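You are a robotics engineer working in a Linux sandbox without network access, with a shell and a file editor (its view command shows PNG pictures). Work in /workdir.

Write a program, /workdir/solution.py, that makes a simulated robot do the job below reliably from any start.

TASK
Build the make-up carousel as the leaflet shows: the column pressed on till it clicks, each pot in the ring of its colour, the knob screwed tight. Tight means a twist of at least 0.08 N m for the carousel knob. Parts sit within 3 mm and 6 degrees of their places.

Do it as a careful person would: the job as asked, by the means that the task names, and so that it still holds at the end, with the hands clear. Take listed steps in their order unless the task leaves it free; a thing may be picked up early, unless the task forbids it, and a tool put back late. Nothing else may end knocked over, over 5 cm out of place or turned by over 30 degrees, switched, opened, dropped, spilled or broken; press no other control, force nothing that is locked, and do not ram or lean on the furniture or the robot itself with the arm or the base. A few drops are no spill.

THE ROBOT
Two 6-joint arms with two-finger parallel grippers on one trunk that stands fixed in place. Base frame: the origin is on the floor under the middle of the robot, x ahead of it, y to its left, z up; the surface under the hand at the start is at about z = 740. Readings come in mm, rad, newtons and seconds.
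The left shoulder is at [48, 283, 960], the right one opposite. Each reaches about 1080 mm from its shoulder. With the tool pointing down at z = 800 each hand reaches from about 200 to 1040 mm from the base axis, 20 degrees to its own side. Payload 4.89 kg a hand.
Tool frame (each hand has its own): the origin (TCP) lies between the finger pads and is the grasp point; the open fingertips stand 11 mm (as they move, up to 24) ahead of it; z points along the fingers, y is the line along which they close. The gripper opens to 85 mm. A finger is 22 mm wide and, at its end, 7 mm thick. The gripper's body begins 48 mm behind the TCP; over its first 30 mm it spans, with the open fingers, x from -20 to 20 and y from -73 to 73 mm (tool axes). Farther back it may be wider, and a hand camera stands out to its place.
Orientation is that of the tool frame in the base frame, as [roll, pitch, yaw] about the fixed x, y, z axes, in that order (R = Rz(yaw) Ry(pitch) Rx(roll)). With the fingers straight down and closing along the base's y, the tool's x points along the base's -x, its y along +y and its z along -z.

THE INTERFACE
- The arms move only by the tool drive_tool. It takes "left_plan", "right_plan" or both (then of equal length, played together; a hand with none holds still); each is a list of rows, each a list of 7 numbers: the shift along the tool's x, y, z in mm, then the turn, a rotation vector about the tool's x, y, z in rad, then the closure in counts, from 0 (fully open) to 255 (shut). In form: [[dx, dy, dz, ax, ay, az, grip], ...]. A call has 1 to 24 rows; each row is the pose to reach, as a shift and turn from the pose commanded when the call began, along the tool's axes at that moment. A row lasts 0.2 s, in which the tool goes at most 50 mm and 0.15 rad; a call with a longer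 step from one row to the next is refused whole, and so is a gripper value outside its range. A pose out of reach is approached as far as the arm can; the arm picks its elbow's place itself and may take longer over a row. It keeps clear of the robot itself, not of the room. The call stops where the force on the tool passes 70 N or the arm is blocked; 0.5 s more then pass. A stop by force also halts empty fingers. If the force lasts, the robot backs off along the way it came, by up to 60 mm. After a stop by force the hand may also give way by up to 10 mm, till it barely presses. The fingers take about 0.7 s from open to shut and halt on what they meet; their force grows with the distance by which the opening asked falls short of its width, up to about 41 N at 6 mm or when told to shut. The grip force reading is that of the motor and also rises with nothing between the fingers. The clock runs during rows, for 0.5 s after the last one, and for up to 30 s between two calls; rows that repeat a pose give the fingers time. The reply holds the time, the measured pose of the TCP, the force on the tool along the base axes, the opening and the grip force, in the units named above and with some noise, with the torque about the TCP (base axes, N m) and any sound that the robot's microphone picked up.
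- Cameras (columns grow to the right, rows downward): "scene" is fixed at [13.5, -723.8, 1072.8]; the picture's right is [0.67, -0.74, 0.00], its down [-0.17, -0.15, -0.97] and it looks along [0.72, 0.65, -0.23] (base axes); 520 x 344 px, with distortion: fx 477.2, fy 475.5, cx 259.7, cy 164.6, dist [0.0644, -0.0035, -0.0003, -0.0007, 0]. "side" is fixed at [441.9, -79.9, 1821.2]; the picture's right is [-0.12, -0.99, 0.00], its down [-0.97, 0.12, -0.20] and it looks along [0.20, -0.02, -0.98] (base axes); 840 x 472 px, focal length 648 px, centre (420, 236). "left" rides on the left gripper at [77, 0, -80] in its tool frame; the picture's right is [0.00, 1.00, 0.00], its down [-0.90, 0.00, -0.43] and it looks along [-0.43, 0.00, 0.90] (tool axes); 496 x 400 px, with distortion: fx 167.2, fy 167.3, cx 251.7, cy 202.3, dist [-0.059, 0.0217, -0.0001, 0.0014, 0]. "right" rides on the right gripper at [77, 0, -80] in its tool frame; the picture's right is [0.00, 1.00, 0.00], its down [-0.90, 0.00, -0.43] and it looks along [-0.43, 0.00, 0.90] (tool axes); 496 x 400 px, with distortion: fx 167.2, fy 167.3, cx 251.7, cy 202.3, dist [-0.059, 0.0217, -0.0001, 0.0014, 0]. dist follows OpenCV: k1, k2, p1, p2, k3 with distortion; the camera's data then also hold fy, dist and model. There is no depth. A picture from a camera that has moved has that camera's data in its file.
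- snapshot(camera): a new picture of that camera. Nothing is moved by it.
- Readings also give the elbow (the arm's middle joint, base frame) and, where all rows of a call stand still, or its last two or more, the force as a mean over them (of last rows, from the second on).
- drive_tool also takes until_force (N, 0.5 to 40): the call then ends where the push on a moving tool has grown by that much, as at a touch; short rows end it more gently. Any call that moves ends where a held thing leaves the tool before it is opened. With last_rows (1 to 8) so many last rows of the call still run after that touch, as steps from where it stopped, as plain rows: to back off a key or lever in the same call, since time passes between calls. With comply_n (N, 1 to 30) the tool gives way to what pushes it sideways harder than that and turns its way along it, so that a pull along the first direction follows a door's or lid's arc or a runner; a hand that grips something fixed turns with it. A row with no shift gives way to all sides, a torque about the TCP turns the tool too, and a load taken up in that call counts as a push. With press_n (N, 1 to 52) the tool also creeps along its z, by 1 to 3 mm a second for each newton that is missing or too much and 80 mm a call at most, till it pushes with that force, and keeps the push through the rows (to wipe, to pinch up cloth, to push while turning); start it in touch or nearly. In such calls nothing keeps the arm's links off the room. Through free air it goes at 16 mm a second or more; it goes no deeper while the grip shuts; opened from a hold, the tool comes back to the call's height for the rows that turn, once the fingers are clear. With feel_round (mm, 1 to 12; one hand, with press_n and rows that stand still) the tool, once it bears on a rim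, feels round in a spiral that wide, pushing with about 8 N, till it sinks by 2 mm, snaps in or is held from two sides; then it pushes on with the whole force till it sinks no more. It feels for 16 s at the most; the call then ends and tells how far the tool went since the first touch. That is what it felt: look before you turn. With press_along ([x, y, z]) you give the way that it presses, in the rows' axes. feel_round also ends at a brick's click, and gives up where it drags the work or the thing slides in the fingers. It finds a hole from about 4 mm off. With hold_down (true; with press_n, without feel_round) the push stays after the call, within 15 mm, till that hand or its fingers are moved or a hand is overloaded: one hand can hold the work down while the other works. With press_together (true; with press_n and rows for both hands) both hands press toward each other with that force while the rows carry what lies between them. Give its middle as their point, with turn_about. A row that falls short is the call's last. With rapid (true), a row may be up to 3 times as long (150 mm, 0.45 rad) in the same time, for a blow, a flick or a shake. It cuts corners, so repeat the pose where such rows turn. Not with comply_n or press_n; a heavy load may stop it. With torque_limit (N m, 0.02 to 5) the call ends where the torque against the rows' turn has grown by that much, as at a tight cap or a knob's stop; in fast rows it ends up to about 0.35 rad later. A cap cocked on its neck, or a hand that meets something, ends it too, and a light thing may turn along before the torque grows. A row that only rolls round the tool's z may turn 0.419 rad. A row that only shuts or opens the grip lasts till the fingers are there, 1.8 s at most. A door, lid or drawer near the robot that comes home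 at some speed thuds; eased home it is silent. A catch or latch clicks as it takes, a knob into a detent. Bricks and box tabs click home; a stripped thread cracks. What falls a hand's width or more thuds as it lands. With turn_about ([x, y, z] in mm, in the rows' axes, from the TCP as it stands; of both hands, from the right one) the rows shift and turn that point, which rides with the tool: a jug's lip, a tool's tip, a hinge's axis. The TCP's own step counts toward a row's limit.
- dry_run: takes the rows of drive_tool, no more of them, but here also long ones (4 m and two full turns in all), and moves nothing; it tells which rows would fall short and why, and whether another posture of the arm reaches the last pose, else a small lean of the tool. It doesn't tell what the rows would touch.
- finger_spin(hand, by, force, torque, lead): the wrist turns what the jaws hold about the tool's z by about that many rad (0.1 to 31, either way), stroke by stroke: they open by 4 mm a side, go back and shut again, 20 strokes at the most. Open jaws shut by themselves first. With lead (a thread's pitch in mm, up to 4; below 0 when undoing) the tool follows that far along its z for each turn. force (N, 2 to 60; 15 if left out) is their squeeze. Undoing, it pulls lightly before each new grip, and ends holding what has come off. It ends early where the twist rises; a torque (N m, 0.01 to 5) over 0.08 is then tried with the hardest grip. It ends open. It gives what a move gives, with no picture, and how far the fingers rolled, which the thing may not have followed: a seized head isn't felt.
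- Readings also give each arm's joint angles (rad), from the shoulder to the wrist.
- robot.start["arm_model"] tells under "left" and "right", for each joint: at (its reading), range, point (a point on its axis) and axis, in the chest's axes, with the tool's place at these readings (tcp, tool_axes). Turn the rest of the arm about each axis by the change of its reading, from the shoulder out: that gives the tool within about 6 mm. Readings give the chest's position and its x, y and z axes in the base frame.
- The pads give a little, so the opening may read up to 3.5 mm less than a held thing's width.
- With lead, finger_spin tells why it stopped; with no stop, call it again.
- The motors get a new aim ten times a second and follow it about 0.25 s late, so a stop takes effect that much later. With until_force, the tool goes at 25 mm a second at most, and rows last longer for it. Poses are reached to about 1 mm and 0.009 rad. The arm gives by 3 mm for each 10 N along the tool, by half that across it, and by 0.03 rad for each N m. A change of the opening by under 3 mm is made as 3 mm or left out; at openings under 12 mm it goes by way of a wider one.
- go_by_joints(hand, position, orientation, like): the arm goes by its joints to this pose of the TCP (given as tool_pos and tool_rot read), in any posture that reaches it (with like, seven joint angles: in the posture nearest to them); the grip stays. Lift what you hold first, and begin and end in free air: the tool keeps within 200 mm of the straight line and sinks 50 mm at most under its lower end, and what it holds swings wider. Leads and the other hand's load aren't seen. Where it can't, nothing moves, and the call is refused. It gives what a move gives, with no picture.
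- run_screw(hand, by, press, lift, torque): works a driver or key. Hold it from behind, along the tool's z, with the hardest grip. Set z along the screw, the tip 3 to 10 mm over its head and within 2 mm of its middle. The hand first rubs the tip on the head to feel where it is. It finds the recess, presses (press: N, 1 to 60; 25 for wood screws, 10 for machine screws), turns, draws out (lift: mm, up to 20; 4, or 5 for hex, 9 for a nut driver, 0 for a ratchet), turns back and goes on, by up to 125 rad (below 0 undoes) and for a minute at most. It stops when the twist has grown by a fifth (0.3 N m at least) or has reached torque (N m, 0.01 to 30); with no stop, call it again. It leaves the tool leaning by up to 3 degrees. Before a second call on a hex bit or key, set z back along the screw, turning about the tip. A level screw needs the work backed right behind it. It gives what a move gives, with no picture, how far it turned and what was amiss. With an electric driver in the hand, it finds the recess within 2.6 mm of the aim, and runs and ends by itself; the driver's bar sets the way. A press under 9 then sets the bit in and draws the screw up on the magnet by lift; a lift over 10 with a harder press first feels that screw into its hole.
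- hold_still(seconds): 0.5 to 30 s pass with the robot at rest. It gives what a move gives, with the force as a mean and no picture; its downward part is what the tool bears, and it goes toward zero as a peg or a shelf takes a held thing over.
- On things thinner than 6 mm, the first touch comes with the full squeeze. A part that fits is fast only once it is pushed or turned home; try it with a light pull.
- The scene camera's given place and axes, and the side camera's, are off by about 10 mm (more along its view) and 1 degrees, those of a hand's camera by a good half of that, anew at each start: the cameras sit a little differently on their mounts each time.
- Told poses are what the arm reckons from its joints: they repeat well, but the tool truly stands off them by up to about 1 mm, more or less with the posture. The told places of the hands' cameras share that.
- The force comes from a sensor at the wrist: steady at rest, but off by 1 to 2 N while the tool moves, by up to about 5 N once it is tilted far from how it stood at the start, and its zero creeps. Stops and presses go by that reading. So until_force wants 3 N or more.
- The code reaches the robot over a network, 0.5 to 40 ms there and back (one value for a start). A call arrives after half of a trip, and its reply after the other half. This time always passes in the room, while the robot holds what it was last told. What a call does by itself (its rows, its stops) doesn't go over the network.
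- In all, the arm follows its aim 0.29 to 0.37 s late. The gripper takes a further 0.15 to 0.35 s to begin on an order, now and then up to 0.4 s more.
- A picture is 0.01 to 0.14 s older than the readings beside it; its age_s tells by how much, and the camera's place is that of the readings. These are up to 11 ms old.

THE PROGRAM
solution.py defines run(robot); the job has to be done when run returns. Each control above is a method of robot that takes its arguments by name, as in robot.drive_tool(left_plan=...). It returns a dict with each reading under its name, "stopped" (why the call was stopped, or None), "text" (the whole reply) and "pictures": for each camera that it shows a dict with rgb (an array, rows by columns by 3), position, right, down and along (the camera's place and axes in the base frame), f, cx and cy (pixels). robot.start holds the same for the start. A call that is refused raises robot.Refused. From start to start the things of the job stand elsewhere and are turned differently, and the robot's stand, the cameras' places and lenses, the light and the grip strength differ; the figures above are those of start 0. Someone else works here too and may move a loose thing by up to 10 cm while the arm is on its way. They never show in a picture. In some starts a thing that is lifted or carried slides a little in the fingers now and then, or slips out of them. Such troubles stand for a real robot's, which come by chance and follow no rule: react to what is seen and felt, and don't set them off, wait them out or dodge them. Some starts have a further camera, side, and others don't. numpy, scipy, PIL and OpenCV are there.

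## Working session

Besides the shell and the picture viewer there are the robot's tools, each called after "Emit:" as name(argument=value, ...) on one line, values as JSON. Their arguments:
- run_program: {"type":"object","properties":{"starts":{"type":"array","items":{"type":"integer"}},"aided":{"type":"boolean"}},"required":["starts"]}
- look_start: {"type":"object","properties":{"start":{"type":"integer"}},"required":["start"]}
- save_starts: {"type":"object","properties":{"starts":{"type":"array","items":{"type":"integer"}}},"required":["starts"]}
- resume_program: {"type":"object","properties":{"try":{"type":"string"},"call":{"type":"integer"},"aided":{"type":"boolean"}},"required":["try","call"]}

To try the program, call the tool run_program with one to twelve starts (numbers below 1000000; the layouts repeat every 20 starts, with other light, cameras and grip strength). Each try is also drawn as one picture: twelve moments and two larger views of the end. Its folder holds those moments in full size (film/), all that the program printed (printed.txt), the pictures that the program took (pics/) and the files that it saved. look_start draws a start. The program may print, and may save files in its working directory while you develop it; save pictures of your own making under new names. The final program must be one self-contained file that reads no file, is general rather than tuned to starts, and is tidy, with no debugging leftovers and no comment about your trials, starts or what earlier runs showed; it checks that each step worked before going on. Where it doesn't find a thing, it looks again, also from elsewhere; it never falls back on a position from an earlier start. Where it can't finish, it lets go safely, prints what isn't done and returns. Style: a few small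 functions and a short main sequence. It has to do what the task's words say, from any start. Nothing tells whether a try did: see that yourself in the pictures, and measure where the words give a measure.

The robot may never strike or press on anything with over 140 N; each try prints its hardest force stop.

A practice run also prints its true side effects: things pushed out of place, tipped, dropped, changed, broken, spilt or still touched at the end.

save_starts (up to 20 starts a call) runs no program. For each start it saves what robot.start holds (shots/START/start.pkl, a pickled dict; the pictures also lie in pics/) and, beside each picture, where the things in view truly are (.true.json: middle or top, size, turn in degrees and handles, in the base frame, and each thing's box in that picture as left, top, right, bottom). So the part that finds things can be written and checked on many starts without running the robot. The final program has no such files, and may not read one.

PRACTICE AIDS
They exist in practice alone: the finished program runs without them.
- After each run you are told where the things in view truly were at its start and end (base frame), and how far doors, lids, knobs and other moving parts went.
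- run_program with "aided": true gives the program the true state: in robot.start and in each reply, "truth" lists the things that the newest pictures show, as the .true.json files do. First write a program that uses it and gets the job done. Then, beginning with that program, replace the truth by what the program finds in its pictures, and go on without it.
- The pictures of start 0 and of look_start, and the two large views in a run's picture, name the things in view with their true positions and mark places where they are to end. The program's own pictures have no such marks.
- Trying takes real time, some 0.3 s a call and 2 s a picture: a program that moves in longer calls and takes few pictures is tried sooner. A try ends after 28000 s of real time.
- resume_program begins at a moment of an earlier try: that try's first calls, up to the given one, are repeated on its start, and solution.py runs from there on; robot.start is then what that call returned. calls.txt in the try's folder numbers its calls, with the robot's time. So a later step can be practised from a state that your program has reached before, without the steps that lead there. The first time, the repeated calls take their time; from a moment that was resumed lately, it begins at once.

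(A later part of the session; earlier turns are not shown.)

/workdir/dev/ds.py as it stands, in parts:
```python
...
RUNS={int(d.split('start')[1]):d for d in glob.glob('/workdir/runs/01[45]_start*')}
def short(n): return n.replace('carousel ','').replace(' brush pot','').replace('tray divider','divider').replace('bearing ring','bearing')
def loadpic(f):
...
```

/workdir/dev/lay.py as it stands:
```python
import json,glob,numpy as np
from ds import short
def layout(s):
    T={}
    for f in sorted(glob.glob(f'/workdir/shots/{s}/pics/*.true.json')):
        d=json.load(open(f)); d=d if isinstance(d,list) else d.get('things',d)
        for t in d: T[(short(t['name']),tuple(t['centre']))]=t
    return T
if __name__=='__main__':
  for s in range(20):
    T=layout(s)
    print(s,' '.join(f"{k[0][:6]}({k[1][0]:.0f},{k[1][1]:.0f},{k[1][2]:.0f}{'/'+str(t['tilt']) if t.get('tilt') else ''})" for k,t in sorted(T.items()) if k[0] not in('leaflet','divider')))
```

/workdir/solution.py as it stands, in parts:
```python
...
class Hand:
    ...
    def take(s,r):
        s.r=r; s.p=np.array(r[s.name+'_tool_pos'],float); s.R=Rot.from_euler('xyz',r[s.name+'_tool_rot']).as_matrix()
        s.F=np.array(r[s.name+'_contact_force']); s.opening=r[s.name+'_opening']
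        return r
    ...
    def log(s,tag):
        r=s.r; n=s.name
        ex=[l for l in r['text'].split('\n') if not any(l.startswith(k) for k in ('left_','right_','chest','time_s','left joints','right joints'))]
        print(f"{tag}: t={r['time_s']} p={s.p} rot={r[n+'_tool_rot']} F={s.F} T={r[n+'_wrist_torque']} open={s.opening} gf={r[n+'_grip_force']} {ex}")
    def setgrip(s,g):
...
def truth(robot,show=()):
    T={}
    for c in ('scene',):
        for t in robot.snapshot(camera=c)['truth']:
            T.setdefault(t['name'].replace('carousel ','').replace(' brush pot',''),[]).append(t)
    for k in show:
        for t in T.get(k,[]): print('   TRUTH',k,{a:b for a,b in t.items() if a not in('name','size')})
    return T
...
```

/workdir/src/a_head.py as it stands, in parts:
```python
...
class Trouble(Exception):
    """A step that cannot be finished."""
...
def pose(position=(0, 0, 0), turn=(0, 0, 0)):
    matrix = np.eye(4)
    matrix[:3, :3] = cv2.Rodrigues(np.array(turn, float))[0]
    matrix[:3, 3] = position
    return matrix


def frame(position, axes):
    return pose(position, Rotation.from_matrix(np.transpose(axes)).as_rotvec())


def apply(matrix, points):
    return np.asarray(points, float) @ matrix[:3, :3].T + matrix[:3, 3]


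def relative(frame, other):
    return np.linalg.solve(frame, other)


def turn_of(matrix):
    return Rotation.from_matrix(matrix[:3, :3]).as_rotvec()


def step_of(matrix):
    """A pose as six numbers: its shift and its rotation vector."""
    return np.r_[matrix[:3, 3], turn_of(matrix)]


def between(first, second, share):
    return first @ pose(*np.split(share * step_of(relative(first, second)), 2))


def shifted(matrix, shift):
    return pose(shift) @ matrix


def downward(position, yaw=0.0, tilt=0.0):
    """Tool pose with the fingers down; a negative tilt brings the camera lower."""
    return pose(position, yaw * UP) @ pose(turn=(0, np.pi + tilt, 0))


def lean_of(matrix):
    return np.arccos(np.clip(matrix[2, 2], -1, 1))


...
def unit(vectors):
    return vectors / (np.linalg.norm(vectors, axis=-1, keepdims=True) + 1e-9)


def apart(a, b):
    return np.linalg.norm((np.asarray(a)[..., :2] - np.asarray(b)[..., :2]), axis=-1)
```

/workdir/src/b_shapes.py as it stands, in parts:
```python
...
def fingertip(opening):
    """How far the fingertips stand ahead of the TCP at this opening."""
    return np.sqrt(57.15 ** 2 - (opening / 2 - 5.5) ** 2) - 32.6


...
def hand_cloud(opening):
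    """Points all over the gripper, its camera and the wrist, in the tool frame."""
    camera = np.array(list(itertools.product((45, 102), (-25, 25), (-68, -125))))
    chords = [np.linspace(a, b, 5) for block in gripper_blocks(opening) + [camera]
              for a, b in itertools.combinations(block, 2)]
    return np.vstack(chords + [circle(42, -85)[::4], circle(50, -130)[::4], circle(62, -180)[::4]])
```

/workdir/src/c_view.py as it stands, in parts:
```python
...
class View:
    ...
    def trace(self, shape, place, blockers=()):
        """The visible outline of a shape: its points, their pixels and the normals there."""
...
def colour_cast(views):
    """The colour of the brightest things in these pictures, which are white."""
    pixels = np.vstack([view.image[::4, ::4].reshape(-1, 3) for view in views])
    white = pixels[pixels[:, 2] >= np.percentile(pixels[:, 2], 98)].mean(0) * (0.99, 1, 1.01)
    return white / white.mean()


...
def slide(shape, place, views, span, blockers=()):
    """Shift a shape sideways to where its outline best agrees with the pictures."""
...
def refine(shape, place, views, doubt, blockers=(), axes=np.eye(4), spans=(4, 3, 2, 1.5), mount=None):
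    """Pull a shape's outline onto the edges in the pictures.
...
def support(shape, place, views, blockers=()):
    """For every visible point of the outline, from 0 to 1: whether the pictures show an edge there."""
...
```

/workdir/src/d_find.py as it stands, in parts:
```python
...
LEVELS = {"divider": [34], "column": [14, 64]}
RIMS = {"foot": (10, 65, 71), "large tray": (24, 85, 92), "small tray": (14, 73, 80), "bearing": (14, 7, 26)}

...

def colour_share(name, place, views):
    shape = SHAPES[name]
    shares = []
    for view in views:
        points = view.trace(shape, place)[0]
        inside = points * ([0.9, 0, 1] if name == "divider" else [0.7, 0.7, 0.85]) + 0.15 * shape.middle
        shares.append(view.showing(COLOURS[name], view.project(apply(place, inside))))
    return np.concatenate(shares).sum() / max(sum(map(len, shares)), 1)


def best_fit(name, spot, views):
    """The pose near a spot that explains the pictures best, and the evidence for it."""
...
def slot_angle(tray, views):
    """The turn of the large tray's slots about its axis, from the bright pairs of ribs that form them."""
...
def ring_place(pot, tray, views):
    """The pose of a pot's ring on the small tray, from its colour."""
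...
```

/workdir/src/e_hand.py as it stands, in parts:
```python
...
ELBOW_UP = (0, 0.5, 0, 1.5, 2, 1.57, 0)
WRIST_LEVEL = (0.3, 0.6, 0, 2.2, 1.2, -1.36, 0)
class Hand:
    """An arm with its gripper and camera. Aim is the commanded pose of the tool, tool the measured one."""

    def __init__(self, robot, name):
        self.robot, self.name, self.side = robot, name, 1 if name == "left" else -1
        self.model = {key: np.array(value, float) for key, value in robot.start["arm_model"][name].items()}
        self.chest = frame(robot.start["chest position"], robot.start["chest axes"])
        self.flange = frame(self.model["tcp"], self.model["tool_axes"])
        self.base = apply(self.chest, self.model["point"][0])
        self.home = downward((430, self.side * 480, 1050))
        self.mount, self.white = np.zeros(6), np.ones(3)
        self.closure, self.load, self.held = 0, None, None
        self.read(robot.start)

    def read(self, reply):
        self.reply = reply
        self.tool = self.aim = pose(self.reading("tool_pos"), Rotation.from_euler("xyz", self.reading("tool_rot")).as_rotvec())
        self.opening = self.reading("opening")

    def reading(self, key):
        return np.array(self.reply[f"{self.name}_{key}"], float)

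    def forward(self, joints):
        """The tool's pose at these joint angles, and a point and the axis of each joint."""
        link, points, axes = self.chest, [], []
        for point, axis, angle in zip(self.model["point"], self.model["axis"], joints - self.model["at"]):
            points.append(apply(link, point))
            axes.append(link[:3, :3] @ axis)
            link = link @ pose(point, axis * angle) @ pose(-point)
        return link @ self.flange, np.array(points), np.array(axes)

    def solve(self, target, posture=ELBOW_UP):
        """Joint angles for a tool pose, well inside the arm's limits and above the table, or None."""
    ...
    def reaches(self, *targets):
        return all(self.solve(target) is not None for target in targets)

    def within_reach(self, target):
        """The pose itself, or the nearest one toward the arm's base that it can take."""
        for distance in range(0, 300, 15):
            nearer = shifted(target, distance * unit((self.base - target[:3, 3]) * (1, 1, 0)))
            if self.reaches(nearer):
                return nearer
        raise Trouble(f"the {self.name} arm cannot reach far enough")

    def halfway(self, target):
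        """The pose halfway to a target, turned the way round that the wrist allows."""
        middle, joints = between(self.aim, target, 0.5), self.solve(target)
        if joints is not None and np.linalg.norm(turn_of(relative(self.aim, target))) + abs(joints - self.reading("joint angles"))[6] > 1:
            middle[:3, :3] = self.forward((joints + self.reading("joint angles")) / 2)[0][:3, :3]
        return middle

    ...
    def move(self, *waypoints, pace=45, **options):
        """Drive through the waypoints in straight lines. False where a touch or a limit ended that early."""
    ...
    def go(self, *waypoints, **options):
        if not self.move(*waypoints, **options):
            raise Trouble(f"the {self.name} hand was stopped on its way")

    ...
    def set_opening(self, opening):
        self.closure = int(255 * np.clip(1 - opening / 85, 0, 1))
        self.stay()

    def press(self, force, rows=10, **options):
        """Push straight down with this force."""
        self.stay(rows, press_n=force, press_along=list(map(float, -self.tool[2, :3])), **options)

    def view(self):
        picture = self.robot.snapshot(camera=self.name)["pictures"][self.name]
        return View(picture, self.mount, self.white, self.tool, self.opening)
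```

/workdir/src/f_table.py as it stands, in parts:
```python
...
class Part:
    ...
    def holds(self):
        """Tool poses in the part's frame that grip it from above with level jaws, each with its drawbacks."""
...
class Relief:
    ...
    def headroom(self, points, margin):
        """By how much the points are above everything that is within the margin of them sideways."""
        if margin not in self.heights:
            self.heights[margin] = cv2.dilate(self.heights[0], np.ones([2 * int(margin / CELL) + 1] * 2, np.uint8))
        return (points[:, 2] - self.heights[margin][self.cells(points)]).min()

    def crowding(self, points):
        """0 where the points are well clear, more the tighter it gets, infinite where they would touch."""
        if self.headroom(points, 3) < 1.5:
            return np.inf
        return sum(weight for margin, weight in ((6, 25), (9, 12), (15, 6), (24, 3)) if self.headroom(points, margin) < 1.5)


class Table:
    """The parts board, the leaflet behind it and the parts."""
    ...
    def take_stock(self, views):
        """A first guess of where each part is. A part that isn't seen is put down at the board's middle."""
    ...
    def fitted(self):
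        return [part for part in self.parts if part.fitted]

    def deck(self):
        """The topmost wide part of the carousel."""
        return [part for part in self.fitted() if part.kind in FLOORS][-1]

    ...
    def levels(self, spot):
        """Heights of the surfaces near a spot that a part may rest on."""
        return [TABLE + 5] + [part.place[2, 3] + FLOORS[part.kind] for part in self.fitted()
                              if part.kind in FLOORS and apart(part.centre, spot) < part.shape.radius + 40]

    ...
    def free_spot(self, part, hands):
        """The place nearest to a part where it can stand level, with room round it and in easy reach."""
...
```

```bash
cd /workdir; cat > src/g_job.py <<'E'


# ---------------------------------------------------------------- the job

def seen(part, place, views, blockers=()):
    """Whether the pictures show the part at this place."""
    tinted = part.kind not in COLOURS or colour_share(part.kind, place, views, blockers) > 0.4
    return tinted and support(part.shape, place, views, blockers).mean() > 0.22


def near(place, seat, shift=3.5, turn=0.1):
    off = step_of(relative(seat, place))
    return np.linalg.norm(off[:3]) < shift and np.linalg.norm(off[3:5]) < turn


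def set_level(part, views):
    """Use that a part which stands upright on the table or on the felt has a known height."""
    ground = min((TABLE, FELT), key=lambda height: abs(height - part.place[2, 3]))
    if lean_of(part.place) < 0.05 and abs(ground - part.place[2, 3]) < 3.5:
        upright = pose((*part.place[:2, 3], ground), turn_of(part.place) * UP)
        part.place = refine(part.shape, upright, views, (3, 3, 0.1, 0.002, 0.002, 0.1), spans=(2, 1.5))


class Builder:
    def __init__(self, robot):
        self.robot = robot
        self.hands = [Hand(robot, "left"), Hand(robot, "right")]
        self.table = self.sighted_by = None
        self.deck_views = []

    # ------------------------------------------------------------ moving

    def travel(self, hand, target):
        """Go up, across and down, clear of everything, with the other hand out of the way."""
        for other in self.hands:
            if other is not hand and apart(other.aim[:3, 3], other.home[:3, 3]) > 20:
                self.cross(other, other.home)
        self.cross(hand, target)

    def cross(self, hand, target):
        corners = [hand.aim, hand.halfway(target), target]
        height = max(hand.aim[2, 3], target[2, 3])
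        if self.table:
            relief, cloud = self.table.relief(hand.load), hand.cloud()
            margin = 36 if hand.load else 60
            for start, end, share in [(*corners[i:i + 2], share) for i in (0, 1) for share in np.linspace(0, 1, 9)]:
                tool = between(start, end, share)
                height = max(height, tool[2, 3] + 15 - relief.headroom(apply(tool, cloud), margin))
        hand.go(*[hand.within_reach(shifted(corner, (height - corner[2, 3]) * UP)) for corner in corners], target)

    def ranked(self, hand, choices, cloud, relief):
        """Of (tool pose, cost, tag) choices, the (pose, tag) of those with room and in reach, best first."""
        costs = [cost + relief.crowding(apply(tool, cloud)) + np.linalg.norm(turn_of(relative(hand.home, tool)))
                 for tool, cost, _ in choices]
        for index in np.argsort(costs):
            tool, _, tag = choices[index]
            if costs[index] < np.inf and hand.reaches(tool, shifted(tool, 70 * UP)):
                yield tool, tag

    def hands_for(self, spot):
        return sorted(self.hands, key=lambda hand: apart(hand.base, spot) - 30 * (hand is self.sighted_by))

    # ------------------------------------------------------------ looking

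    def view_from(self, hand, tool):
        if self.table:
            tool = shifted(tool, max(0, 25 - self.table.relief(hand.load).headroom(apply(tool, hand.cloud()), 24)) * UP)
        self.travel(hand, hand.within_reach(tool))
        return hand.view()

    def look_round(self, hand, spot, height=915):
        if not hand.load and hand.closure:
            hand.set_opening(85)
        return [self.view_from(hand, downward((spot[0] + dx, spot[1] + dy, height)))
                for dx, dy in ((-20, -70 * hand.side), (110, 0), (-20, 70 * hand.side))]

    def survey(self):
        """Pictures of the whole table."""
        views = []
        for hand in self.hands:
            own = [self.view_from(hand, downward((x, hand.side * y - 40, 1000)))
                   for x, y in ((540, 330), (770, 330), (770, 40), (540, 40))]
            hand.white[:] = colour_cast(own)
            views += own
        return views

    def calibrate(self, hand, spot):
        """Find how the hand's camera sits on its mount, from five views of the foot. Gives the foot's pose."""
        views = []
        for yaw, tilt in ((0, 0), (1.5, 0), (0.7, -0.35), (-0.7, 0.4), (-1.5, 0)):
            tool = downward((0, 0, 925), yaw, tilt)
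            eye, ray = apply(tool, (77, 0, -80)), tool[:3, :3] @ (-0.25, 0, 0.97)
            views.append(self.view_from(hand, shifted(tool, (spot - eye + ray * (eye[2] - FELT - 10) / ray[2]) * (1, 1, 0))))
        shape, hand.mount[:] = SHAPES["foot"], 0
        place = refine(shape, pose(spot), views, (20, 20, 5, 0.05, 0.05, 0.001), spans=(14, 12, 8, 5, 3, 2, 1.5), mount=hand.mount)
        if min(support(shape, place, [view]).mean() for view in views) < 0.35:
            hand.mount[:] = 0
            raise Trouble(f"the {hand.name} camera doesn't show the foot clearly")
        return place

    def get_ready(self):
        """Calibrate the cameras and find the board and the parts."""
        views = self.survey()
        table = Table(views)
        for spot in table.spots("foot", views, table.low, table.high, count=1):
            places = [self.calibrate(hand, spot) for hand in self.hands[::-1]]
            self.table = Table(views)
            self.table.take_stock(views)
            self.table["foot"].place = places[-1]
            return
        raise Trouble("the foot is not to be seen")

    def recognise(self, part, spot, views):
        """The pose of a part that the pictures show near a spot, or None."""
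        fits = []
        for level in self.table.levels(spot):
            spots = self.table.spots(part.kind, views, spot[:2] - 140, spot[:2] + 140, level, part)
            for guess in sorted(spots, key=lambda guess: apart(guess, spot) * (part.kind == "divider")):
                place, evidence = best_fit(part.kind, guess, views)
                centre = apply(place, part.shape.middle)
                twin = any(np.linalg.norm(other.centre - centre) < 12 for other in self.table.parts
                           if other is not part and other.kind == part.kind)
                if seen(part, place, views) and not twin:
                    fits.append((evidence, place))
                    break
        return max(fits, key=lambda fit: fit[0])[1] if fits else None

    def guesses(self, part):
        yield from (part.centre, part.centre)
        views = self.survey()
        yield from self.table.spots(part.kind, views, self.table.low, self.table.high, without=part)
        if self.table.fitted():
            yield self.table.deck().centre

    def find(self, part, hand=None):
        """Look for a loose part where it was last, then all over the table. Gives the close views of it."""
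        for spot in self.guesses(part):
            for _ in range(3):
                views = self.look_round(hand or self.hands_for(spot)[0], spot)
                place = self.recognise(part, spot, views)
                if place is None:
                    break
                part.place = place
                if apart(part.centre, spot) < 35:
                    set_level(part, views)
                    return views
                spot = part.centre
        raise Trouble(f"the {part.kind} is not to be found")

    def sight(self, hand):
        """Measure with this hand's camera where the carousel stands and how its trays are turned."""
        deck, self.sighted_by = self.table.deck(), None
        top = max(part.place[2, 3] + part.shape.height for part in self.table.fitted())
        for attempt in range(3):
            views = self.look_round(hand, deck.centre, max(880, top + 45))
            place, _ = slide(deck.shape, deck.place, views, 8, self.table.blockers(deck))
            place[2, 3] = deck.place[2, 3]
            place = refine(deck.shape, place, views, (4, 4, 0.3, 0.002, 0.002, 0.001), self.table.blockers(deck))
            found = all(seen(deck, place, [view], self.table.blockers(deck)) for view in views)
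            if not found:
                spots = self.table.spots(deck.kind, views, place[:2, 3] - 150, place[:2, 3] + 150, place[2, 3], deck)
                place = pose(spots[0]) if spots else place
            change = pose(place[:3, 3] - deck.place[:3, 3])
            if found and deck.kind == "large tray":
                turn = (slot_angle(place, views) + np.pi / 4) % (np.pi / 2) - np.pi / 4
                change = place @ pose(turn=turn * UP) @ np.linalg.inv(deck.place)
            for part in self.table.fitted():
                part.place = change @ part.place
            if found:
                self.sighted_by, self.deck_views = hand, views
                return
        raise Trouble("the carousel is not where it was")

    # ------------------------------------------------------------ picking up and putting down

    def goal_for(self, hand, part, held, goals):
        """Of the poses that a held part may go to, the one that suits the hand best, or None."""
        choices = [(goal @ np.linalg.inv(held), 0, goal) for goal in goals]
        choices = [choice for choice in choices if lean_of(choice[0]) > np.pi - 1.15]
        best = next(self.ranked(hand, choices, hand_cloud(part.width + 12), self.table.relief(part)), None)
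        return best and best[1]

    def choose_hold(self, hand, part, goals):
        """A way to grip the part that lets the hand both take it and bring it to one of its goals(hold)."""
        choices = [(part.place @ hold, cost, hold) for hold, cost in part.holds()]
        for _, hold in self.ranked(hand, choices, hand_cloud(part.width + 18), self.table.relief(part)):
            if self.goal_for(hand, part, np.linalg.inv(hold), goals(hold)) is not None:
                return hold
        return None

    def pick(self, hand, part, hold, views):
        """Take a last look from just above the part, then grip it."""
        back = pose((apply(np.linalg.inv(hold), part.shape.cloud)[:, 2].min() - fingertip(part.width) - 12) * UP)
        hand.set_opening(part.width + 18)
        self.travel(hand, part.place @ hold @ back)
        latest = hand.view()
        place = refine(part.shape, part.place, [latest], (3, 3, 0.5, 0.01, 0.01, 0.02))
        if not seen(part, place, [latest]) or not near(place, part.place, 4):
            raise Trouble(f"the {part.kind} is no longer where it was")
        views = [view for view in views if seen(part, place, [view])] + [latest]
        lean = 0.05 if lean_of(place) > 0.05 else 0.002
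        part.place = refine(part.shape, place, views, (3, 3, 20 * lean, lean, lean, 0.05), spans=(2, 1.5))
        hand.go(part.place @ hold @ back)
        if not hand.move(part.place @ hold, pace=4, until_force=5):
            raise Trouble(f"the fingers touched something beside the {part.kind}")
        hand.set_opening(0)
        if abs(hand.opening - part.width) > 3.5:
            raise Trouble(f"the fingers didn't close on the {part.kind}")
        hand.load, hand.held = part, np.linalg.inv(hold)

    def check_hold(self, hand):
        """See how the part lies in the fingers now."""
        view, shape = hand.view(), hand.load.shape
        place = refine(shape, hand.tool @ hand.held, [view], (1, 0.3, 1, 0.005, 0.02, 0.005), axes=hand.tool, spans=(3, 2, 1.5))
        hand.held = relative(hand.tool, place)
        return view

    def lower(self, hand, goal):
        """Carry the held part over a goal and let it down till it touches. Gives how far above the goal that is."""
        part = hand.load
        rise = max(25, 10 - self.table.relief(part).headroom(apply(goal, part.shape.cloud), 9))
        self.travel(hand, shifted(goal, rise * UP) @ np.linalg.inv(hand.held))
        self.check_hold(hand)
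        hand.go(shifted(goal, rise * UP) @ np.linalg.inv(hand.held))
        hand.move(shifted(goal, -8 * UP) @ np.linalg.inv(hand.held), pace=3, until_force=4)
        return (hand.tool @ hand.held)[2, 3] - goal[2, 3]

    def release(self, hand):
        part, hand.load = hand.load, None
        part.place = hand.tool @ hand.held
        hand.set_opening(part.width + 12)
        hand.go(hand.within_reach(shifted(hand.aim, (part.shape.height - part.waist + 45) * UP)))

    def spots_on_table(self, part, hold, spot, upright=True):
        """Poses of a part that stands at a spot, or lies there after a quarter turn about the jaws' axis."""
        turns = [pose()] if upright else [pose(turn=sign * np.pi / 2 * hold[:3, 1]) for sign in (-1, 1)]
        rests = [shifted(turn, -apply(turn, part.shape.middle) * (1, 1, 0) - apply(turn, part.shape.cloud)[:, 2].min() * UP)
                 for turn in turns]
        return [pose(spot) @ yaw @ rest for rest in rests for yaw in AROUND]

    def move_aside(self, part, views, spot):
        """Set a part down at a spot: upright or, if it is upside down, on its side first."""
        def goals(hold):
            return self.spots_on_table(part, hold, spot, lean_of(part.place) < 2.2)
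        hand, hold = self.plan(part, goals)
        targets = goals(hold)
        self.pick(hand, part, hold, views)
        self.lower(hand, self.goal_for(hand, part, hand.held, targets))
        self.release(hand)

    def plan(self, part, goals):
        for hand in self.hands_for(part.centre):
            hold = self.choose_hold(hand, part, goals)
            if hold is not None:
                return hand, hold
        raise Trouble(f"there is no room to grip the {part.kind}")

    def let_go(self):
        """Free both hands: what they hold is stood on the table."""
        for hand in self.hands:
            part = hand.load
            if part:
                part.place = hand.tool @ hand.held
                spots = self.spots_on_table(part, np.linalg.inv(hand.held), self.table.free_spot(part, [hand]))
                goal = self.goal_for(hand, part, hand.held, spots)
                self.lower(hand, spots[0] if goal is None else goal)
                self.release(hand)
            elif hand.opening < 60 and hand.closure == 255:
                hand.set_opening(hand.opening + 14)

    # ------------------------------------------------------------ the leaflet's steps

    def place_foot(self):
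        """The foot has to stand level, with room round it for the trays."""
        foot = self.table["foot"]
        foot.fitted = False
        views = self.find(foot)
        spot = self.table.free_spot(foot, self.hands)
        if apart(spot, foot.centre) > 1 or lean_of(foot.place) > 0.05:
            self.move_aside(foot, views, spot)
            self.find(foot)
        if lean_of(foot.place) > 0.05:
            raise Trouble("the foot doesn't stand level")
        foot.fitted = True

    def seats(self, part, views):
        """The poses in which a part is in its place."""
        if part.kind in POTS:
            tray = self.table["small tray"]
            ring = ring_place(part.kind, tray.place, self.deck_views)
            ring = refine(RINGS[part.kind], ring, self.deck_views, (1.5, 1.5, 0.01, 0.001, 0.001, 0.001),
                          self.table.blockers(None), spans=(2, 1.5))
            return [ring @ yaw for yaw in AROUND]
        carrier, offset = SEATS[part.kind]
        base = self.table[carrier].place
        if part.kind == "divider":
            slots = [base @ yaw @ pose(offset) for yaw in AROUND[::6]]
            slot = next(slot for slot in slots if all(apart(slot[:3, 3], other.centre) > 20 for other in self.table.fitted()))
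            return [slot, slot @ AROUND[12]]
        if part.kind == "small tray":
            teal = turn_of(relative(part.place, ring_place("teal", part.place, views)))
            return [base @ pose(offset) @ yaw @ pose(turn=-teal) for yaw in AROUND[::6]]
        return [base @ pose(offset) @ yaw for yaw in AROUND]

    def fetch(self, part):
        """Pick a part up, standing it upright first where need be. Gives the hand and the part's seat."""
        for _ in range(4):
            if self.sighted_by is not self.hands_for(part.centre)[0]:
                self.sight(self.hands_for(part.centre)[0])
            views = self.find(part)
            if lean_of(part.place) > 0.5:
                self.move_aside(part, views, self.table.free_spot(part, self.hands_for(part.centre)[:1]))
                continue
            seats = self.seats(part, views)
            hand, hold = self.plan(part, lambda hold: seats)
            self.pick(hand, part, hold, views)
            return hand, self.goal_for(hand, part, hand.held, seats)
        raise Trouble(f"the {part.kind} doesn't stay upright")

    def insert(self, hand, seat, slack=3):
        """Let the held part down into its seat, feeling for the way in if it bears on a rim."""
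        gap = self.lower(hand, seat)
        if gap > slack:
            hand.press(10, feel_round=4)
            hand.move(shifted(hand.aim, -(gap + 5) * UP), pace=3, until_force=4)
            gap = (hand.tool @ hand.held)[2, 3] - seat[2, 3]
        if not -5 < gap < slack:
            self.sighted_by = None
            raise Trouble(f"the {hand.load.kind} doesn't go into its place")

    def press_home(self, hand):
        for force in (20, 30, 40, 52):
            hand.press(force)
            if "heard" in hand.reply["text"]:
                return
        raise Trouble("the column doesn't click")

    def fit(self, part):
        hand, seat = self.fetch(part)
        self.insert(hand, seat, 5 if part.kind == "column" else 3)
        if part.kind == "column":
            self.press_home(hand)
        if part.kind == "knob":
            self.screw_tight(hand, seat)
            seat = shifted(seat, -8 * UP)
        else:
            self.release(hand)
        part.place, part.fitted = seat, True
        self.sight(hand)
        blockers = self.table.blockers(part)
        place = refine(part.shape, part.place, self.deck_views, (3, 3, 2, 0.05, 0.05, 0.05), blockers)
        if not (near(place, part.place) and seen(part, place, self.deck_views, blockers)):
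            part.fitted = False
            raise Trouble(f"the {part.kind} doesn't sit right")

    def hold_column(self, helper):
        """Grip the column between the trays from the side, so that it can't turn. Gives the way back."""
        middle = self.table["column"].place[:3, 3] + 46 * UP
        for skew in (0.15, 0.35, 0.6, 0):
            toward = unit((middle - helper.base) * (1, 1, 0)) @ pose(turn=-helper.side * skew * UP)[:3, :3]
            grip = frame(middle - 10 * toward, [UP, np.cross(toward, UP), toward])
            way = [shifted(grip, 60 * UP - 150 * toward), shifted(grip, -115 * toward)]
            if all(helper.solve(tool, WRIST_LEVEL) is not None for tool in way + [grip]) and helper.swing(way[0], WRIST_LEVEL):
                helper.set_opening(50)
                helper.go(way[1])
                if not helper.move(grip, pace=5, until_force=6):
                    raise Trouble("the way to the column is blocked")
                helper.set_opening(0)
                return way[::-1]
        raise Trouble("the column is out of the other hand's reach")

    def screw_tight(self, hand, seat):
        """Start the knob on its thread, then have the other hand hold the column and turn till it is tight."""
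        knob, helper = hand.load, next(other for other in self.hands if other is not hand)
        centred, hand.load = hand.aim, None
        hand.spin(12, centred)
        way_back = self.hold_column(helper)
        tight = any(hand.spin(10, centred) for _ in range(6)) and hand.tighten(0.2)
        hand.set_opening(knob.width + 18)
        hand.go(shifted(hand.aim, 50 * UP))
        helper.set_opening(50)
        helper.go(*way_back)
        helper.swing(helper.home, ELBOW_UP)
        if not tight:
            raise Trouble("the knob doesn't get tight")

    def keep_trying(self, step, *arguments):
        for attempt in range(5):
            try:
                self.let_go()
                return step(*arguments)
            except (Trouble, self.robot.Refused) as trouble:
                if attempt == 4:
                    raise
                print(f"Trying again: {trouble}.")


def run(robot):
    builder = Builder(robot)
    try:
        builder.keep_trying(builder.get_ready)
        builder.keep_trying(builder.place_foot)
        for part in builder.table.parts[1:]:
            builder.keep_trying(builder.fit, part)
        print("The carousel is built.")
    except (Trouble, robot.Refused) as trouble:
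        parts = builder.table.parts if builder.table else []
        print(f"Not finished: {trouble}. Not fitted:", ", ".join(part.kind for part in parts if not part.fitted) or "anything")
        builder.let_go()
    for hand in builder.hands:
        builder.cross(hand, hand.home)
E
python3 - <<'E'
p='/workdir/src/e_hand.py'; s=open(p).read()
s=s.replace('''    def view(self):''','''    def swing(self, target, posture):
        """Go to a pose in another posture of the arm. False if the robot finds no way."""
        angles = Rotation.from_matrix(target[:3, :3]).as_euler("xyz")
        try:
            self.read(self.robot.go_by_joints(hand=self.name, position=target[:3, 3].tolist(),
                                              orientation=angles.tolist(), like=list(posture)))
        except self.robot.Refused:
            return False
        return True

    def spin(self, angle, centred):
        """Screw on what is between the fingers, then come back over its axis. True if the twist rose."""
        self.read(self.robot.finger_spin(hand=self.name, by=angle, force=20, torque=0.15, lead=1.25))
        rose = "twist" in (self.reply["stopped"] or "")
        self.closure = int(255 * (1 - self.opening / 85))
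        self.go(downward((*centred[:2, 3], self.tool[2, 3]), np.arctan2(-self.tool[0, 1], self.tool[1, 1])))
        return rose

    def tighten(self, torque):
        """Turn with the hardest grip, in small steps, till the wrist feels this torque."""
        self.go(downward(self.aim[:3, 3], 0.5))
        self.set_opening(0)
        rest = self.reading("wrist_torque")[2]
        for _ in range(40):
            self.go(self.aim @ pose(turn=0.025 * UP))
            if self.reading("wrist_torque")[2] - rest > torque:
                return True
        return False

    def view(self):''')
open(p,'w').write(s)
p='/workdir/src/d_find.py'; s=open(p).read()
s=s.replace('''def colour_share(name, place, views):''','''def colour_share(name, place, views, blockers=()):''').replace("points = view.trace(shape, place)[0]","points = view.trace(shape, place, blockers)[0]")
open(p,'w').write(s)
E
cat > dev/dbg.py <<'E'


# ======== DEBUG (not part of the final program)
import json as _json, time as _time, traceback as _tb, warnings as _w, pickle as _pk
_w.filterwarnings("ignore")
np.set_printoptions(precision=1, suppress=True, linewidth=220)
_S = dict(truth=[], t=0, pics=[], calls=0, b=None, t0=_time.time())
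def _short(n): return n.replace('carousel ', '').replace(' brush pot', '').replace('tray divider', 'divider').replace('bearing ring', 'bearing')
def _log(*a): print(f"[{_S['calls']:4d} {_S['t']:6.1f}]", *a)
def _terr(part, place=None):
    place = part.place if place is None else place
    c = apply(place, part.shape.middle); tt = [t for t in _S['truth'] if _short(t['name']) == part.kind]
    if not tt: return f"at {c} lean {np.degrees(lean_of(place)):.0f}"
    t = min(tt, key=lambda t: np.linalg.norm(t['centre'] - c))
    return f"at {c} lean {np.degrees(lean_of(place)):.1f} ERR {c - t['centre']} truetilt {t['tilt']} yaw {t['yaw']}"
class _Robot:
    def __init__(s, r): s._r = r; s.start = r.start; s.Refused = r.Refused
    def __getattr__(s, name):
        f = getattr(s._r, name)
        def g(**k):
            _S['calls'] += 1
            try: r = f(**k)
            except s.Refused as e:
                _log('REFUSED', name, e); raise
            _S['t'] = r.get('time_s', _S['t'])
            if name == 'snapshot': _S['truth'] = r.get('truth') or []
            else:
                ex = [l[:170] for l in r['text'].split('\n') if l and not l.startswith(('left_', 'right_', 'chest', 'time_s', 'left joints', 'right joints'))]
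                ex = [l for l in ex if 'changed by as much as was asked' not in l]
                if ex: _log('   reply', name, ex)
            return r
        return g
def _wrap(cls, name, after=None, before=None):
    f = getattr(cls, name)
    def g(self, *a, **k):
        if before: before(self, *a, **k)
        r = f(self, *a, **k)
        if after: after(r, self, *a, **k)
        return r
    setattr(cls, name, g)
def _sup(part, views, bl=()): return [round(float(support(part.shape, part.place, [v], bl).mean()), 2) for v in views]
def _view(r, h):
    b = _S['b']
    _S['pics'].append(dict(call=_S['calls'], hand=h.name, tool=h.tool, opening=float(h.opening), mount=h.mount.copy(), white=h.white.copy(), truth=_S['truth'],
        load=h.load.kind if h.load else None, held=h.held, parts=[(p.kind, p.place, p.fitted) for p in b.table.parts] if b.table else []))
_wrap(Hand, 'view', _view)
_wrap(Builder, '__init__', lambda r, b, robot: _S.update(b=b))
_wrap(Builder, 'calibrate', lambda r, b, h, spot: _log('calibrated', h.name, h.mount, r[:3, 3]))
_wrap(Builder, 'get_ready', lambda r, b: _log('stock', b.table.board[:2, 3], [(p.kind, p.centre[:2]) for p in b.table.parts]))
_wrap(Builder, 'fit', before=lambda b, p: _log('==== fit', p.kind), after=lambda r, b, p: _log('fitted', p.kind, _terr(p), _sup(p, b.deck_views, b.table.blockers(p))))
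_wrap(Builder, 'find', lambda r, b, p, hand=None: _log('found', p.kind, _terr(p), _sup(p, r)))
_wrap(Builder, 'sight', lambda r, b, h: _log('sighted', h.name, b.table.deck().kind, _terr(b.table.deck()), 'turn %.1f' % np.degrees(turn_of(b.table.deck().place)[2]), _sup(b.table.deck(), b.deck_views, b.table.blockers(b.table.deck()))))
_wrap(Builder, 'pick', lambda r, b, h, p, hold, v: _log('picked', h.name, p.kind, _terr(p), 'open', h.opening, 'steep %.0f' % (180 - np.degrees(lean_of(h.tool))), 'q6', h.reading('joint angles')[6], 'F', h.reading('contact_force')))
_wrap(Builder, 'check_hold', before=lambda b, h, *a: _S.update(held=h.held), after=lambda r, b, h, *a: _log('hold change', (apply(h.held, h.load.shape.middle) - apply(_S['held'], h.load.shape.middle)), np.degrees(turn_of(h.held @ _S['held'].T)), _terr(h.load, h.tool @ h.held), 'sup %.2f' % support(h.load.shape, h.tool @ h.held, [h_view(r)]).mean() if h_view(r) else ''))
def h_view(r): return r if isinstance(r, View) else None
_wrap(Builder, 'lower', lambda r, b, h, goal, *a, **k: _log('lowered gap %.1f' % r, 'goal', goal[:3, 3], 'off', (h.tool @ h.held)[:2, 3] - goal[:2, 3], 'F', h.reading('contact_force')))
_wrap(Hand, 'press', lambda r, h, force, *a, **k: _log('pressed', force, k, h.tool[:3, 3], h.reading('contact_force')))
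_wrap(Hand, 'spin', lambda r, h, *a: _log('spun', r, h.tool[:3, 3], h.reading('contact_force')))
_wrap(Hand, 'tighten', lambda r, h, *a: _log('tightened', r, h.reading('wrist_torque')[2], 'yaw', np.arctan2(-h.tool[0, 1], h.tool[1, 1])))
_wrap(Builder, 'hold_column', lambda r, b, h: _log('column held', h.opening, h.reading('contact_force'), h.reading('joint angles')))
_run = run
def run(robot):
    try: _run(_Robot(robot))
    except Exception: print(_tb.format_exc())
    _log('END real %.0f s' % (_time.time() - _S['t0']))
    _pk.dump(_S['pics'], open('pics.pkl', 'wb'))
E
cat > dev/build.sh <<'E'
#!/bin/bash
cd /workdir; cat src/[a-z]_*.py > solution.py
if [ "$1" != final ]; then cat dev/dbg.py >> solution.py; fi
python3 -c "import ast;ast.parse(open('solution.py').read())" && python3 -m pyflakes solution.py 2>/dev/null | head; wc -l solution.py
E
chmod +x dev/build.sh; dev/build.sh; python3 -c "import solution"
```

```text
1271 solution.py
```

Emit:
run_program(starts=[0], aided=true)

```text
start 0: the program ran to its end; ended at 56 s after 28 calls; force stops 0; side effects: none; picture: runs/016_start0/film.png
truly, at the start (base frame, mm): carousel foot middle [645.0, -39.0, 774.0], turned 16.0 degrees; bearing ring middle [517.0, -46.0, 755.0], turned -87.0 degrees; large carousel tray middle [756.0, 238.0, 771.0], turned -94.0 degrees; tray divider middle [790.0, 12.0, 771.0], turned 0.0 degrees; tray divider middle [790.0, -36.0, 771.0], turned 0.0 degrees; tray divider middle [790.0, -84.0, 771.0], turned 0.0 degrees; tray divider middle [790.0, -132.0, 771.0], turned 0.0 degrees; small carousel tray middle [736.0, -364.0, 773.0], turned -156.0 degrees; teal brush pot middle [503.0, -254.0, 762.0], turned 121.0 degrees; purple brush pot middle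 [630.0, -174.0, 772.0], turned -93.0 degrees; yellow brush pot middle [538.0, -440.0, 764.0], turned 99.0 degrees; carousel column middle [560.0, 165.0, 817.0], turned -90.0 degrees; carousel knob middle [448.0, 212.0, 755.0], turned 122.0 degrees; carousel parts board middle [675.0, -60.0, 750.0], turned -90.0 degrees; carousel leaflet middle [970.0, -60.0, 873.0], turned -90.0 degrees
truly, at the end (base frame, mm): carousel foot middle [645.0, -39.0, 774.0], turned 16.0 degrees; bearing ring middle [517.0, -46.0, 755.0], turned -87.0 degrees; large carousel tray middle [756.0, 238.0, 771.0], turned -94.0 degrees; tray divider middle [790.0, 12.0, 771.0], turned 0.0 degrees; tray divider middle [790.0, -36.0, 771.0], turned 0.0 degrees; tray divider middle [790.0, -84.0, 771.0], turned 0.0 degrees; tray divider middle [790.0, -132.0, 771.0], turned 0.0 degrees; small carousel tray middle [736.0, -364.0, 773.0], turned -156.0 degrees; teal brush pot middle [503.0, -254.0, 762.0], turned 121.0 degrees; purple brush pot middle [630.0, -174.0, 772.0], turned -93.0 degrees; yellow brush pot middle [538.0, -440.0, 764.0], turned 99.0 degrees; carousel column middle [560.0, 165.0, 817.0], turned -90.0 degrees; carousel knob middle [448.0, 212.0, 755.0], turned 122.0 degrees; carousel parts board middle [675.0, -60.0, 750.0], turned -90.0 degrees; carousel leaflet middle [970.0, -60.0, 873.0], turned -90.0 degrees
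rated right [ 5.  -1.7 -0.7 -0.1 -0.   0.4] [645.1 -39.9 747.9]
Traceback (most recent call last):
  File "solution.py", line 1268, in run
    try: _run(_Robot(robot))
         ~~~~^^^^^^^^^^^^^^^
  File "solution.py", line 1195, in run
    builder.keep_trying(builder.get_ready)
    ~~~~~~~~~~~~~~~~~~~^^^^^^^^^^^^^^^^^^^
  File "solution.py", line 1185, in keep_trying
    return step(*arguments)
  File "solution.py", line 1242, in g
    r = f(self, *a, **k)
  File "solution.py", line 900, in get_ready
    places = [self.calibrate(hand, spot) for hand in self.hands[::-1]]
              ~~~~~~~~~~~~~~^^^^^^^^^^^^
  File "solution.py", line 1242, in g
    r = f(self, *a, **k)
  File "solution.py", line 887, in calibrate
    views.append(self.view_from(hand, shifted(tool, (spot - eye + ray * (eye[2] - FELT - 10) / ray[2]) * (1, 1, 0))))
                 ~~~~~~~~~~~~~~^^^^^^^^^^^^^^^^^^^^^^^^^^^^^^^^^^^^^^^^^^^^^^^^^^^^^^^^^^^^^^^^^^^^^^^^^^^^^^^^^^^^^
  File "solution.py", line 862, in view_from
    self.travel(hand, hand.within_reach(tool))
    ~~~~~~~~~~~^^^^^^^^^^^^^^^^^^^^^^^^^^^^^^^
  File "solution.py", line 831, in travel
    self.cross(other, other.home)
    ~~~~~~~~~~^^^^^^^^^^^^^^^^^^^
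  File "solution.py", line 843, in cross
    hand.go(*[hand.within_reach(shifted(corner, (height - corner[2, 3]) * UP)) for corner in corners], target)
              ~~~~~~~~~~~~~~~~~^^^^^^^^^^^^^^^^^^^^^^^^^^^^^^^^^^^^^^^^^^^^^^^
  File "solution.py", line 578, in within_reach
    if self.reaches(nearer):
       ~~~~~~~~~~~~^^^^^^^^
  File "solution.py", line 572, in reaches
    return all(self.solve(target) is not None for target in targets)
  File "solution.py", line 572, in <genexpr>
    return all(self.solve(target) is not None for target in targets)
               ~~~~~~~~~~^^^^^^^^
  File "solution.py", line 562, in solve
    error = np.r_[target[:3, 3] - tool[:3, 3], 200 * turn_of(target @ tool.T)]
                                                     ~~~~~~~^^^^^^^^^^^^^^^^^
  File "solution.py", line 44, in turn_of
    return Rotation.from_matrix(matrix[:3, :3]).as_rotvec()
           ~~~~~~~~~~~~~~~~~~~~^^^^^^^^^^^^^^^^
  File "scipy/spatial/transform/_rotation.pyx", line 1143, in scipy.spatial.transform._rotation.Rotation.from_matrix
ValueError: Non-positive determinant (left-handed or null coordinate frame) in rotation matrix 0: [[ 376081.9  -64356.4  572027.5]
 [ -32168.8    5505.1  -48928.3]
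 [ 610069.6 -104396.   927928.2]].

[  28   56.3] END real 55 s
```

```bash
cd /workdir; sed -i 's/200 \* turn_of(target @ tool.T)/200 * turn_of(target @ np.linalg.inv(tool))/' src/e_hand.py; sed -i "s/turn_of(h.held @ _S\['held'\].T)/turn_of(h.held @ np.linalg.inv(_S['held']))/" dev/dbg.py; dev/build.sh; python3 dev/t_site.py | cut -c1-60,120-
```

```text
1271 solution.py
0 [645. -39.] -> [645. -39. 748.] moved 0 inside 130 [743, 6[1, 1, 1, 1, 0], [1, 1, 1, 1, 0]]
1 [606. -62.] -> [606. -62. 748.] moved 0 inside 91 [728, 65[1, 1, 1, 1, 0], [1, 1, 1, 1, 0]]
2 [ 630. -194.] -> [673. -72. 748.] moved 129 inside 58 [786] [[1, 1, 1, 1, 0], [1, 1, 1, 1, 0]]
3 [ 592. -174.] -> [ 609. -144.  748.] moved 34 inside 94 [7')] [[1, 1, 1, 1, 0], [1, 1, 1, 0, 0]]
4 [603. -85.] -> [623. -88. 748.] moved 20 inside 58 [758, 6 1, 1, 1, 0], [1, 1, 1, 1, 0]]
5 [541. -79.] -> [568. -78. 748.] moved 27 inside 58 [711, 6 1, 1, 1, 0], [1, 1, 1, 0, 0]]
6 [593. -89.] -> [593. -89. 748.] moved 0 inside 126 [737, 6[1, 1, 1, 1, 0], [1, 1, 1, 0, 0]]
7 [ 472. -108.] -> [582. -62. 748.] moved 119 inside 113 [71)] [[1, 1, 1, 1, 0], [1, 1, 1, 0, 0]]
8 [573.  58.] -> [573.  58. 748.] moved 0 inside 108 [628, 7, 1, 1, 0, 0], [1, 1, 1, 1, 0]]
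9 [635. -60.] -> [636. -26. 748.] moved 34 inside 121 [728, [[1, 1, 1, 1, 0], [1, 1, 1, 1, 0]]
10 [682. -60.] -> [682. -60. 748.] moved 0 inside 120 [786,  [[1, 1, 1, 1, 0], [1, 1, 1, 1, 0]]
11 [697. -46.] -> [686. -21. 748.] moved 27 inside 121 [766, [[1, 1, 1, 1, 0], [1, 1, 1, 1, 0]]
12 [615. -10.] -> [615. -10. 748.] moved 0 inside 89 [702, 6[[1, 1, 1, 1, 0], [1, 1, 1, 1, 0]]
13 [483. -65.] -> [532. -35. 748.] moved 57 inside 67 [656, , 1, 1, 1, 0], [1, 1, 1, 0, 0]]
14 [ 569. -114.] -> [ 569. -114.  748.] moved 0 inside 57 [7] [[1, 1, 1, 1, 0], [1, 1, 0, 0, 0]]
15 [551. -24.] -> [573. -12. 748.] moved 25 inside 58 [671, 1, 1, 1, 1, 0], [1, 1, 1, 1, 0]]
16 [ 744. -168.] -> [681. -80. 748.] moved 108 inside 58 [79[[1, 1, 1, 1, 0], [1, 1, 1, 1, 0]]
17 [686. -63.] -> [686. -63. 748.] moved 0 inside 63 [791, 7 1, 1, 1, 0], [1, 1, 1, 1, 0]]
18 [576. -68.] -> [576. -68. 748.] moved 0 inside 61 [710, 6, 1, 1, 1, 0], [1, 1, 1, 0, 0]]
19 [ 506. -107.] -> [580. -97. 748.] moved 75 inside 94 [733)] [[1, 1, 1, 1, 0], [1, 1, 1, 0, 0]]
```

Emit:
run_program(starts=[0], aided=true)

```text
start 0: the program ran to its end; ended at 633 s after 318 calls; force stops 0; side effects: none; picture: runs/017_start0/film.png
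truly, at the start (base frame, mm): carousel foot middle [645.0, -39.0, 774.0], turned 16.0 degrees; bearing ring middle [517.0, -46.0, 755.0], turned -87.0 degrees; large carousel tray middle [756.0, 238.0, 771.0], turned -94.0 degrees; tray divider middle [790.0, 12.0, 771.0], turned 0.0 degrees; tray divider middle [790.0, -36.0, 771.0], turned 0.0 degrees; tray divider middle [790.0, -84.0, 771.0], turned 0.0 degrees; tray divider middle [790.0, -132.0, 771.0], turned 0.0 degrees; small carousel tray middle [736.0, -364.0, 773.0], turned -156.0 degrees; teal brush pot middle [503.0, -254.0, 762.0], turned 121.0 degrees; purple brush pot middle [630.0, -174.0, 772.0], turned -93.0 degrees; yellow brush pot middle [538.0, -440.0, 764.0], turned 99.0 degrees; carousel column middle [560.0, 165.0, 817.0], turned -90.0 degrees; carousel knob middle [448.0, 212.0, 755.0], turned 122.0 degrees; carousel parts board middle [675.0, -60.0, 750.0], turned -90.0 degrees; carousel leaflet middle [970.0, -60.0, 873.0], turned -90.0 degrees
truly, at the end (base frame, mm): carousel foot middle [645.0, -40.0, 774.0], turned 16.0 degrees; bearing ring middle [645.0, -40.0, 771.0], turned -89.0 degrees; large carousel tray middle [645.0, -40.0, 801.0], turned -94.0 degrees; tray divider middle [649.0, 12.0, 805.0], turned -94.0 degrees; tray divider middle [642.0, -92.0, 805.0], turned -94.0 degrees; tray divider middle [593.0, -37.0, 805.0], turned -4.0 degrees; tray divider middle [696.0, -43.0, 805.0], turned -4.0 degrees; small carousel tray middle [736.0, -364.0, 773.0], turned -156.0 degrees; teal brush pot middle [503.0, -254.0, 762.0], turned 121.0 degrees; purple brush pot middle [630.0, -174.0, 772.0], turned -93.0 degrees; yellow brush pot middle [538.0, -440.0, 764.0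], turned 99.0 degrees; carousel column middle [645.0, -40.0, 881.0], turned -92.0 degrees; carousel knob middle [448.0, 212.0, 755.0], turned 122.0 degrees
-0.1] truetilt 1 yaw 2.0 [0.57, 0.83, 0.56]
[ 251  481.0] picked left divider at [457.9  54.5 762.8] lean 1.1 ERR [ 0.9 -0.5 -0.2] truetilt 1 yaw 2.0 open 3.9 steep 1 q6 0.543 F [ 0.2 -0.5  1.2]
[ 253  485.9] hold change [0.2 0.3 0.3] [-0.7 -0.  -0.2] at [649.7 -92.2 845.5] lean 0.4 ERR [ 0.7 -0.2 -0.5] truetilt 0 yaw -86.0 sup 0.53
[ 255  491.1] lowered gap -0.9 goal [649.9 -91.8 782.4] off [-0.5  0.2] F [0.4 0.  1.7]
[ 264  505.9] sighted left large tray at [647.  -39.  801.4] lean 0.6 ERR [ 2.  -0.   0.4] truetilt 0 yaw -86.0 turn 4.3 [0.52, 0.69, 0.61]
[ 264  505.9] fitted divider at [651.  -91.9 805.2] lean 0.6 ERR [2.  0.1 0.2] truetilt 0 yaw -86.0 [0.23, 0.33, 0.47]
[ 264  505.9] ==== fit column
[ 270  514.9] found column at [561.  164.5 817.4] lean 0.2 ERR [ 1.  -0.5  0.4] truetilt 0 yaw -90.0 [0.56, 0.52, 0.67]
[ 276  528.0] picked left column at [561.4 164.5 815.8] lean 0.7 ERR [ 1.4 -0.5 -1.2] truetilt 0 yaw -90.0 open 14.0 steep 1 q6 0.106 F [ 0.4 -0.2  0.2]
[ 278  531.7] hold change [-2.6 -0.4  1.5] [-0.2  1.   0. ] at [649.7 -39.9 906.9] lean 1.5 ERR [ 4.7  0.1 -3.1] truetilt 0 yaw -85.0 sup 0.62
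[ 280  535.9] lowered gap -1.6 goal [647.1 -39.1 812.4] off [0.2 0.1] F [0.7 0.  0.5]
[ 281  538.5] pressed 20 {} [646.  -39.  913.3] [-1.3  1.5 19.6]
[ 282  541.2]    reply drive_tool ['heard: snap']
[ 282  541.2] pressed 30 {} [646.7 -38.6 912.2] [ 0.7  2.9 30.7]
Trying again: the left hand was stopped on its way.
[ 284  544.6] ==== fit column
[ 292  562.6] sighted right large tray at [644.5 -40.  801.7] lean 0.4 ERR [-0.5 -1.   0.7] truetilt 0 yaw -86.0 turn 46.1 [0.58, 0.69, 0.57]
[ 298  571.9] found column at [644.3 -39.7 819.9] lean 179.8 ERR [ -0.7  -0.7 -61.1] truetilt 0 yaw -85.0 [0.45, 0.48, 0.44]
Trying again: there is no room to grip the column.
[ 298  571.9] ==== fit column
[ 304  589.5] found column at [645.3 -40.1 817.8] lean 179.2 ERR [  0.3  -0.1 -63.2] truetilt 0 yaw -86.0 [0.45, 0.42, 0.29]
Trying again: there is no room to grip the column.
[ 304  589.5] ==== fit column
[ 310  604.4] found column at [645.  -40.4 818.9] lean 179.8 ERR [ -0.   -0.4 -62.1] truetilt 0 yaw -89.0 [0.42, 0.43, 0.37]
Trying again: there is no room to grip the column.
[ 310  604.4] ==== fit column
[ 316  619.8] found column at [645.1 -40.5 818.3] lean 179.7 ERR [  0.1  -0.5 -62.7] truetilt 0 yaw -92.0 [0.43, 0.42, 0.38]
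Not finished: there is no room to grip the column. Not fitted: column, small tray, yellow, purple, teal, knob
[ 318  633.4] END real 853 s
```

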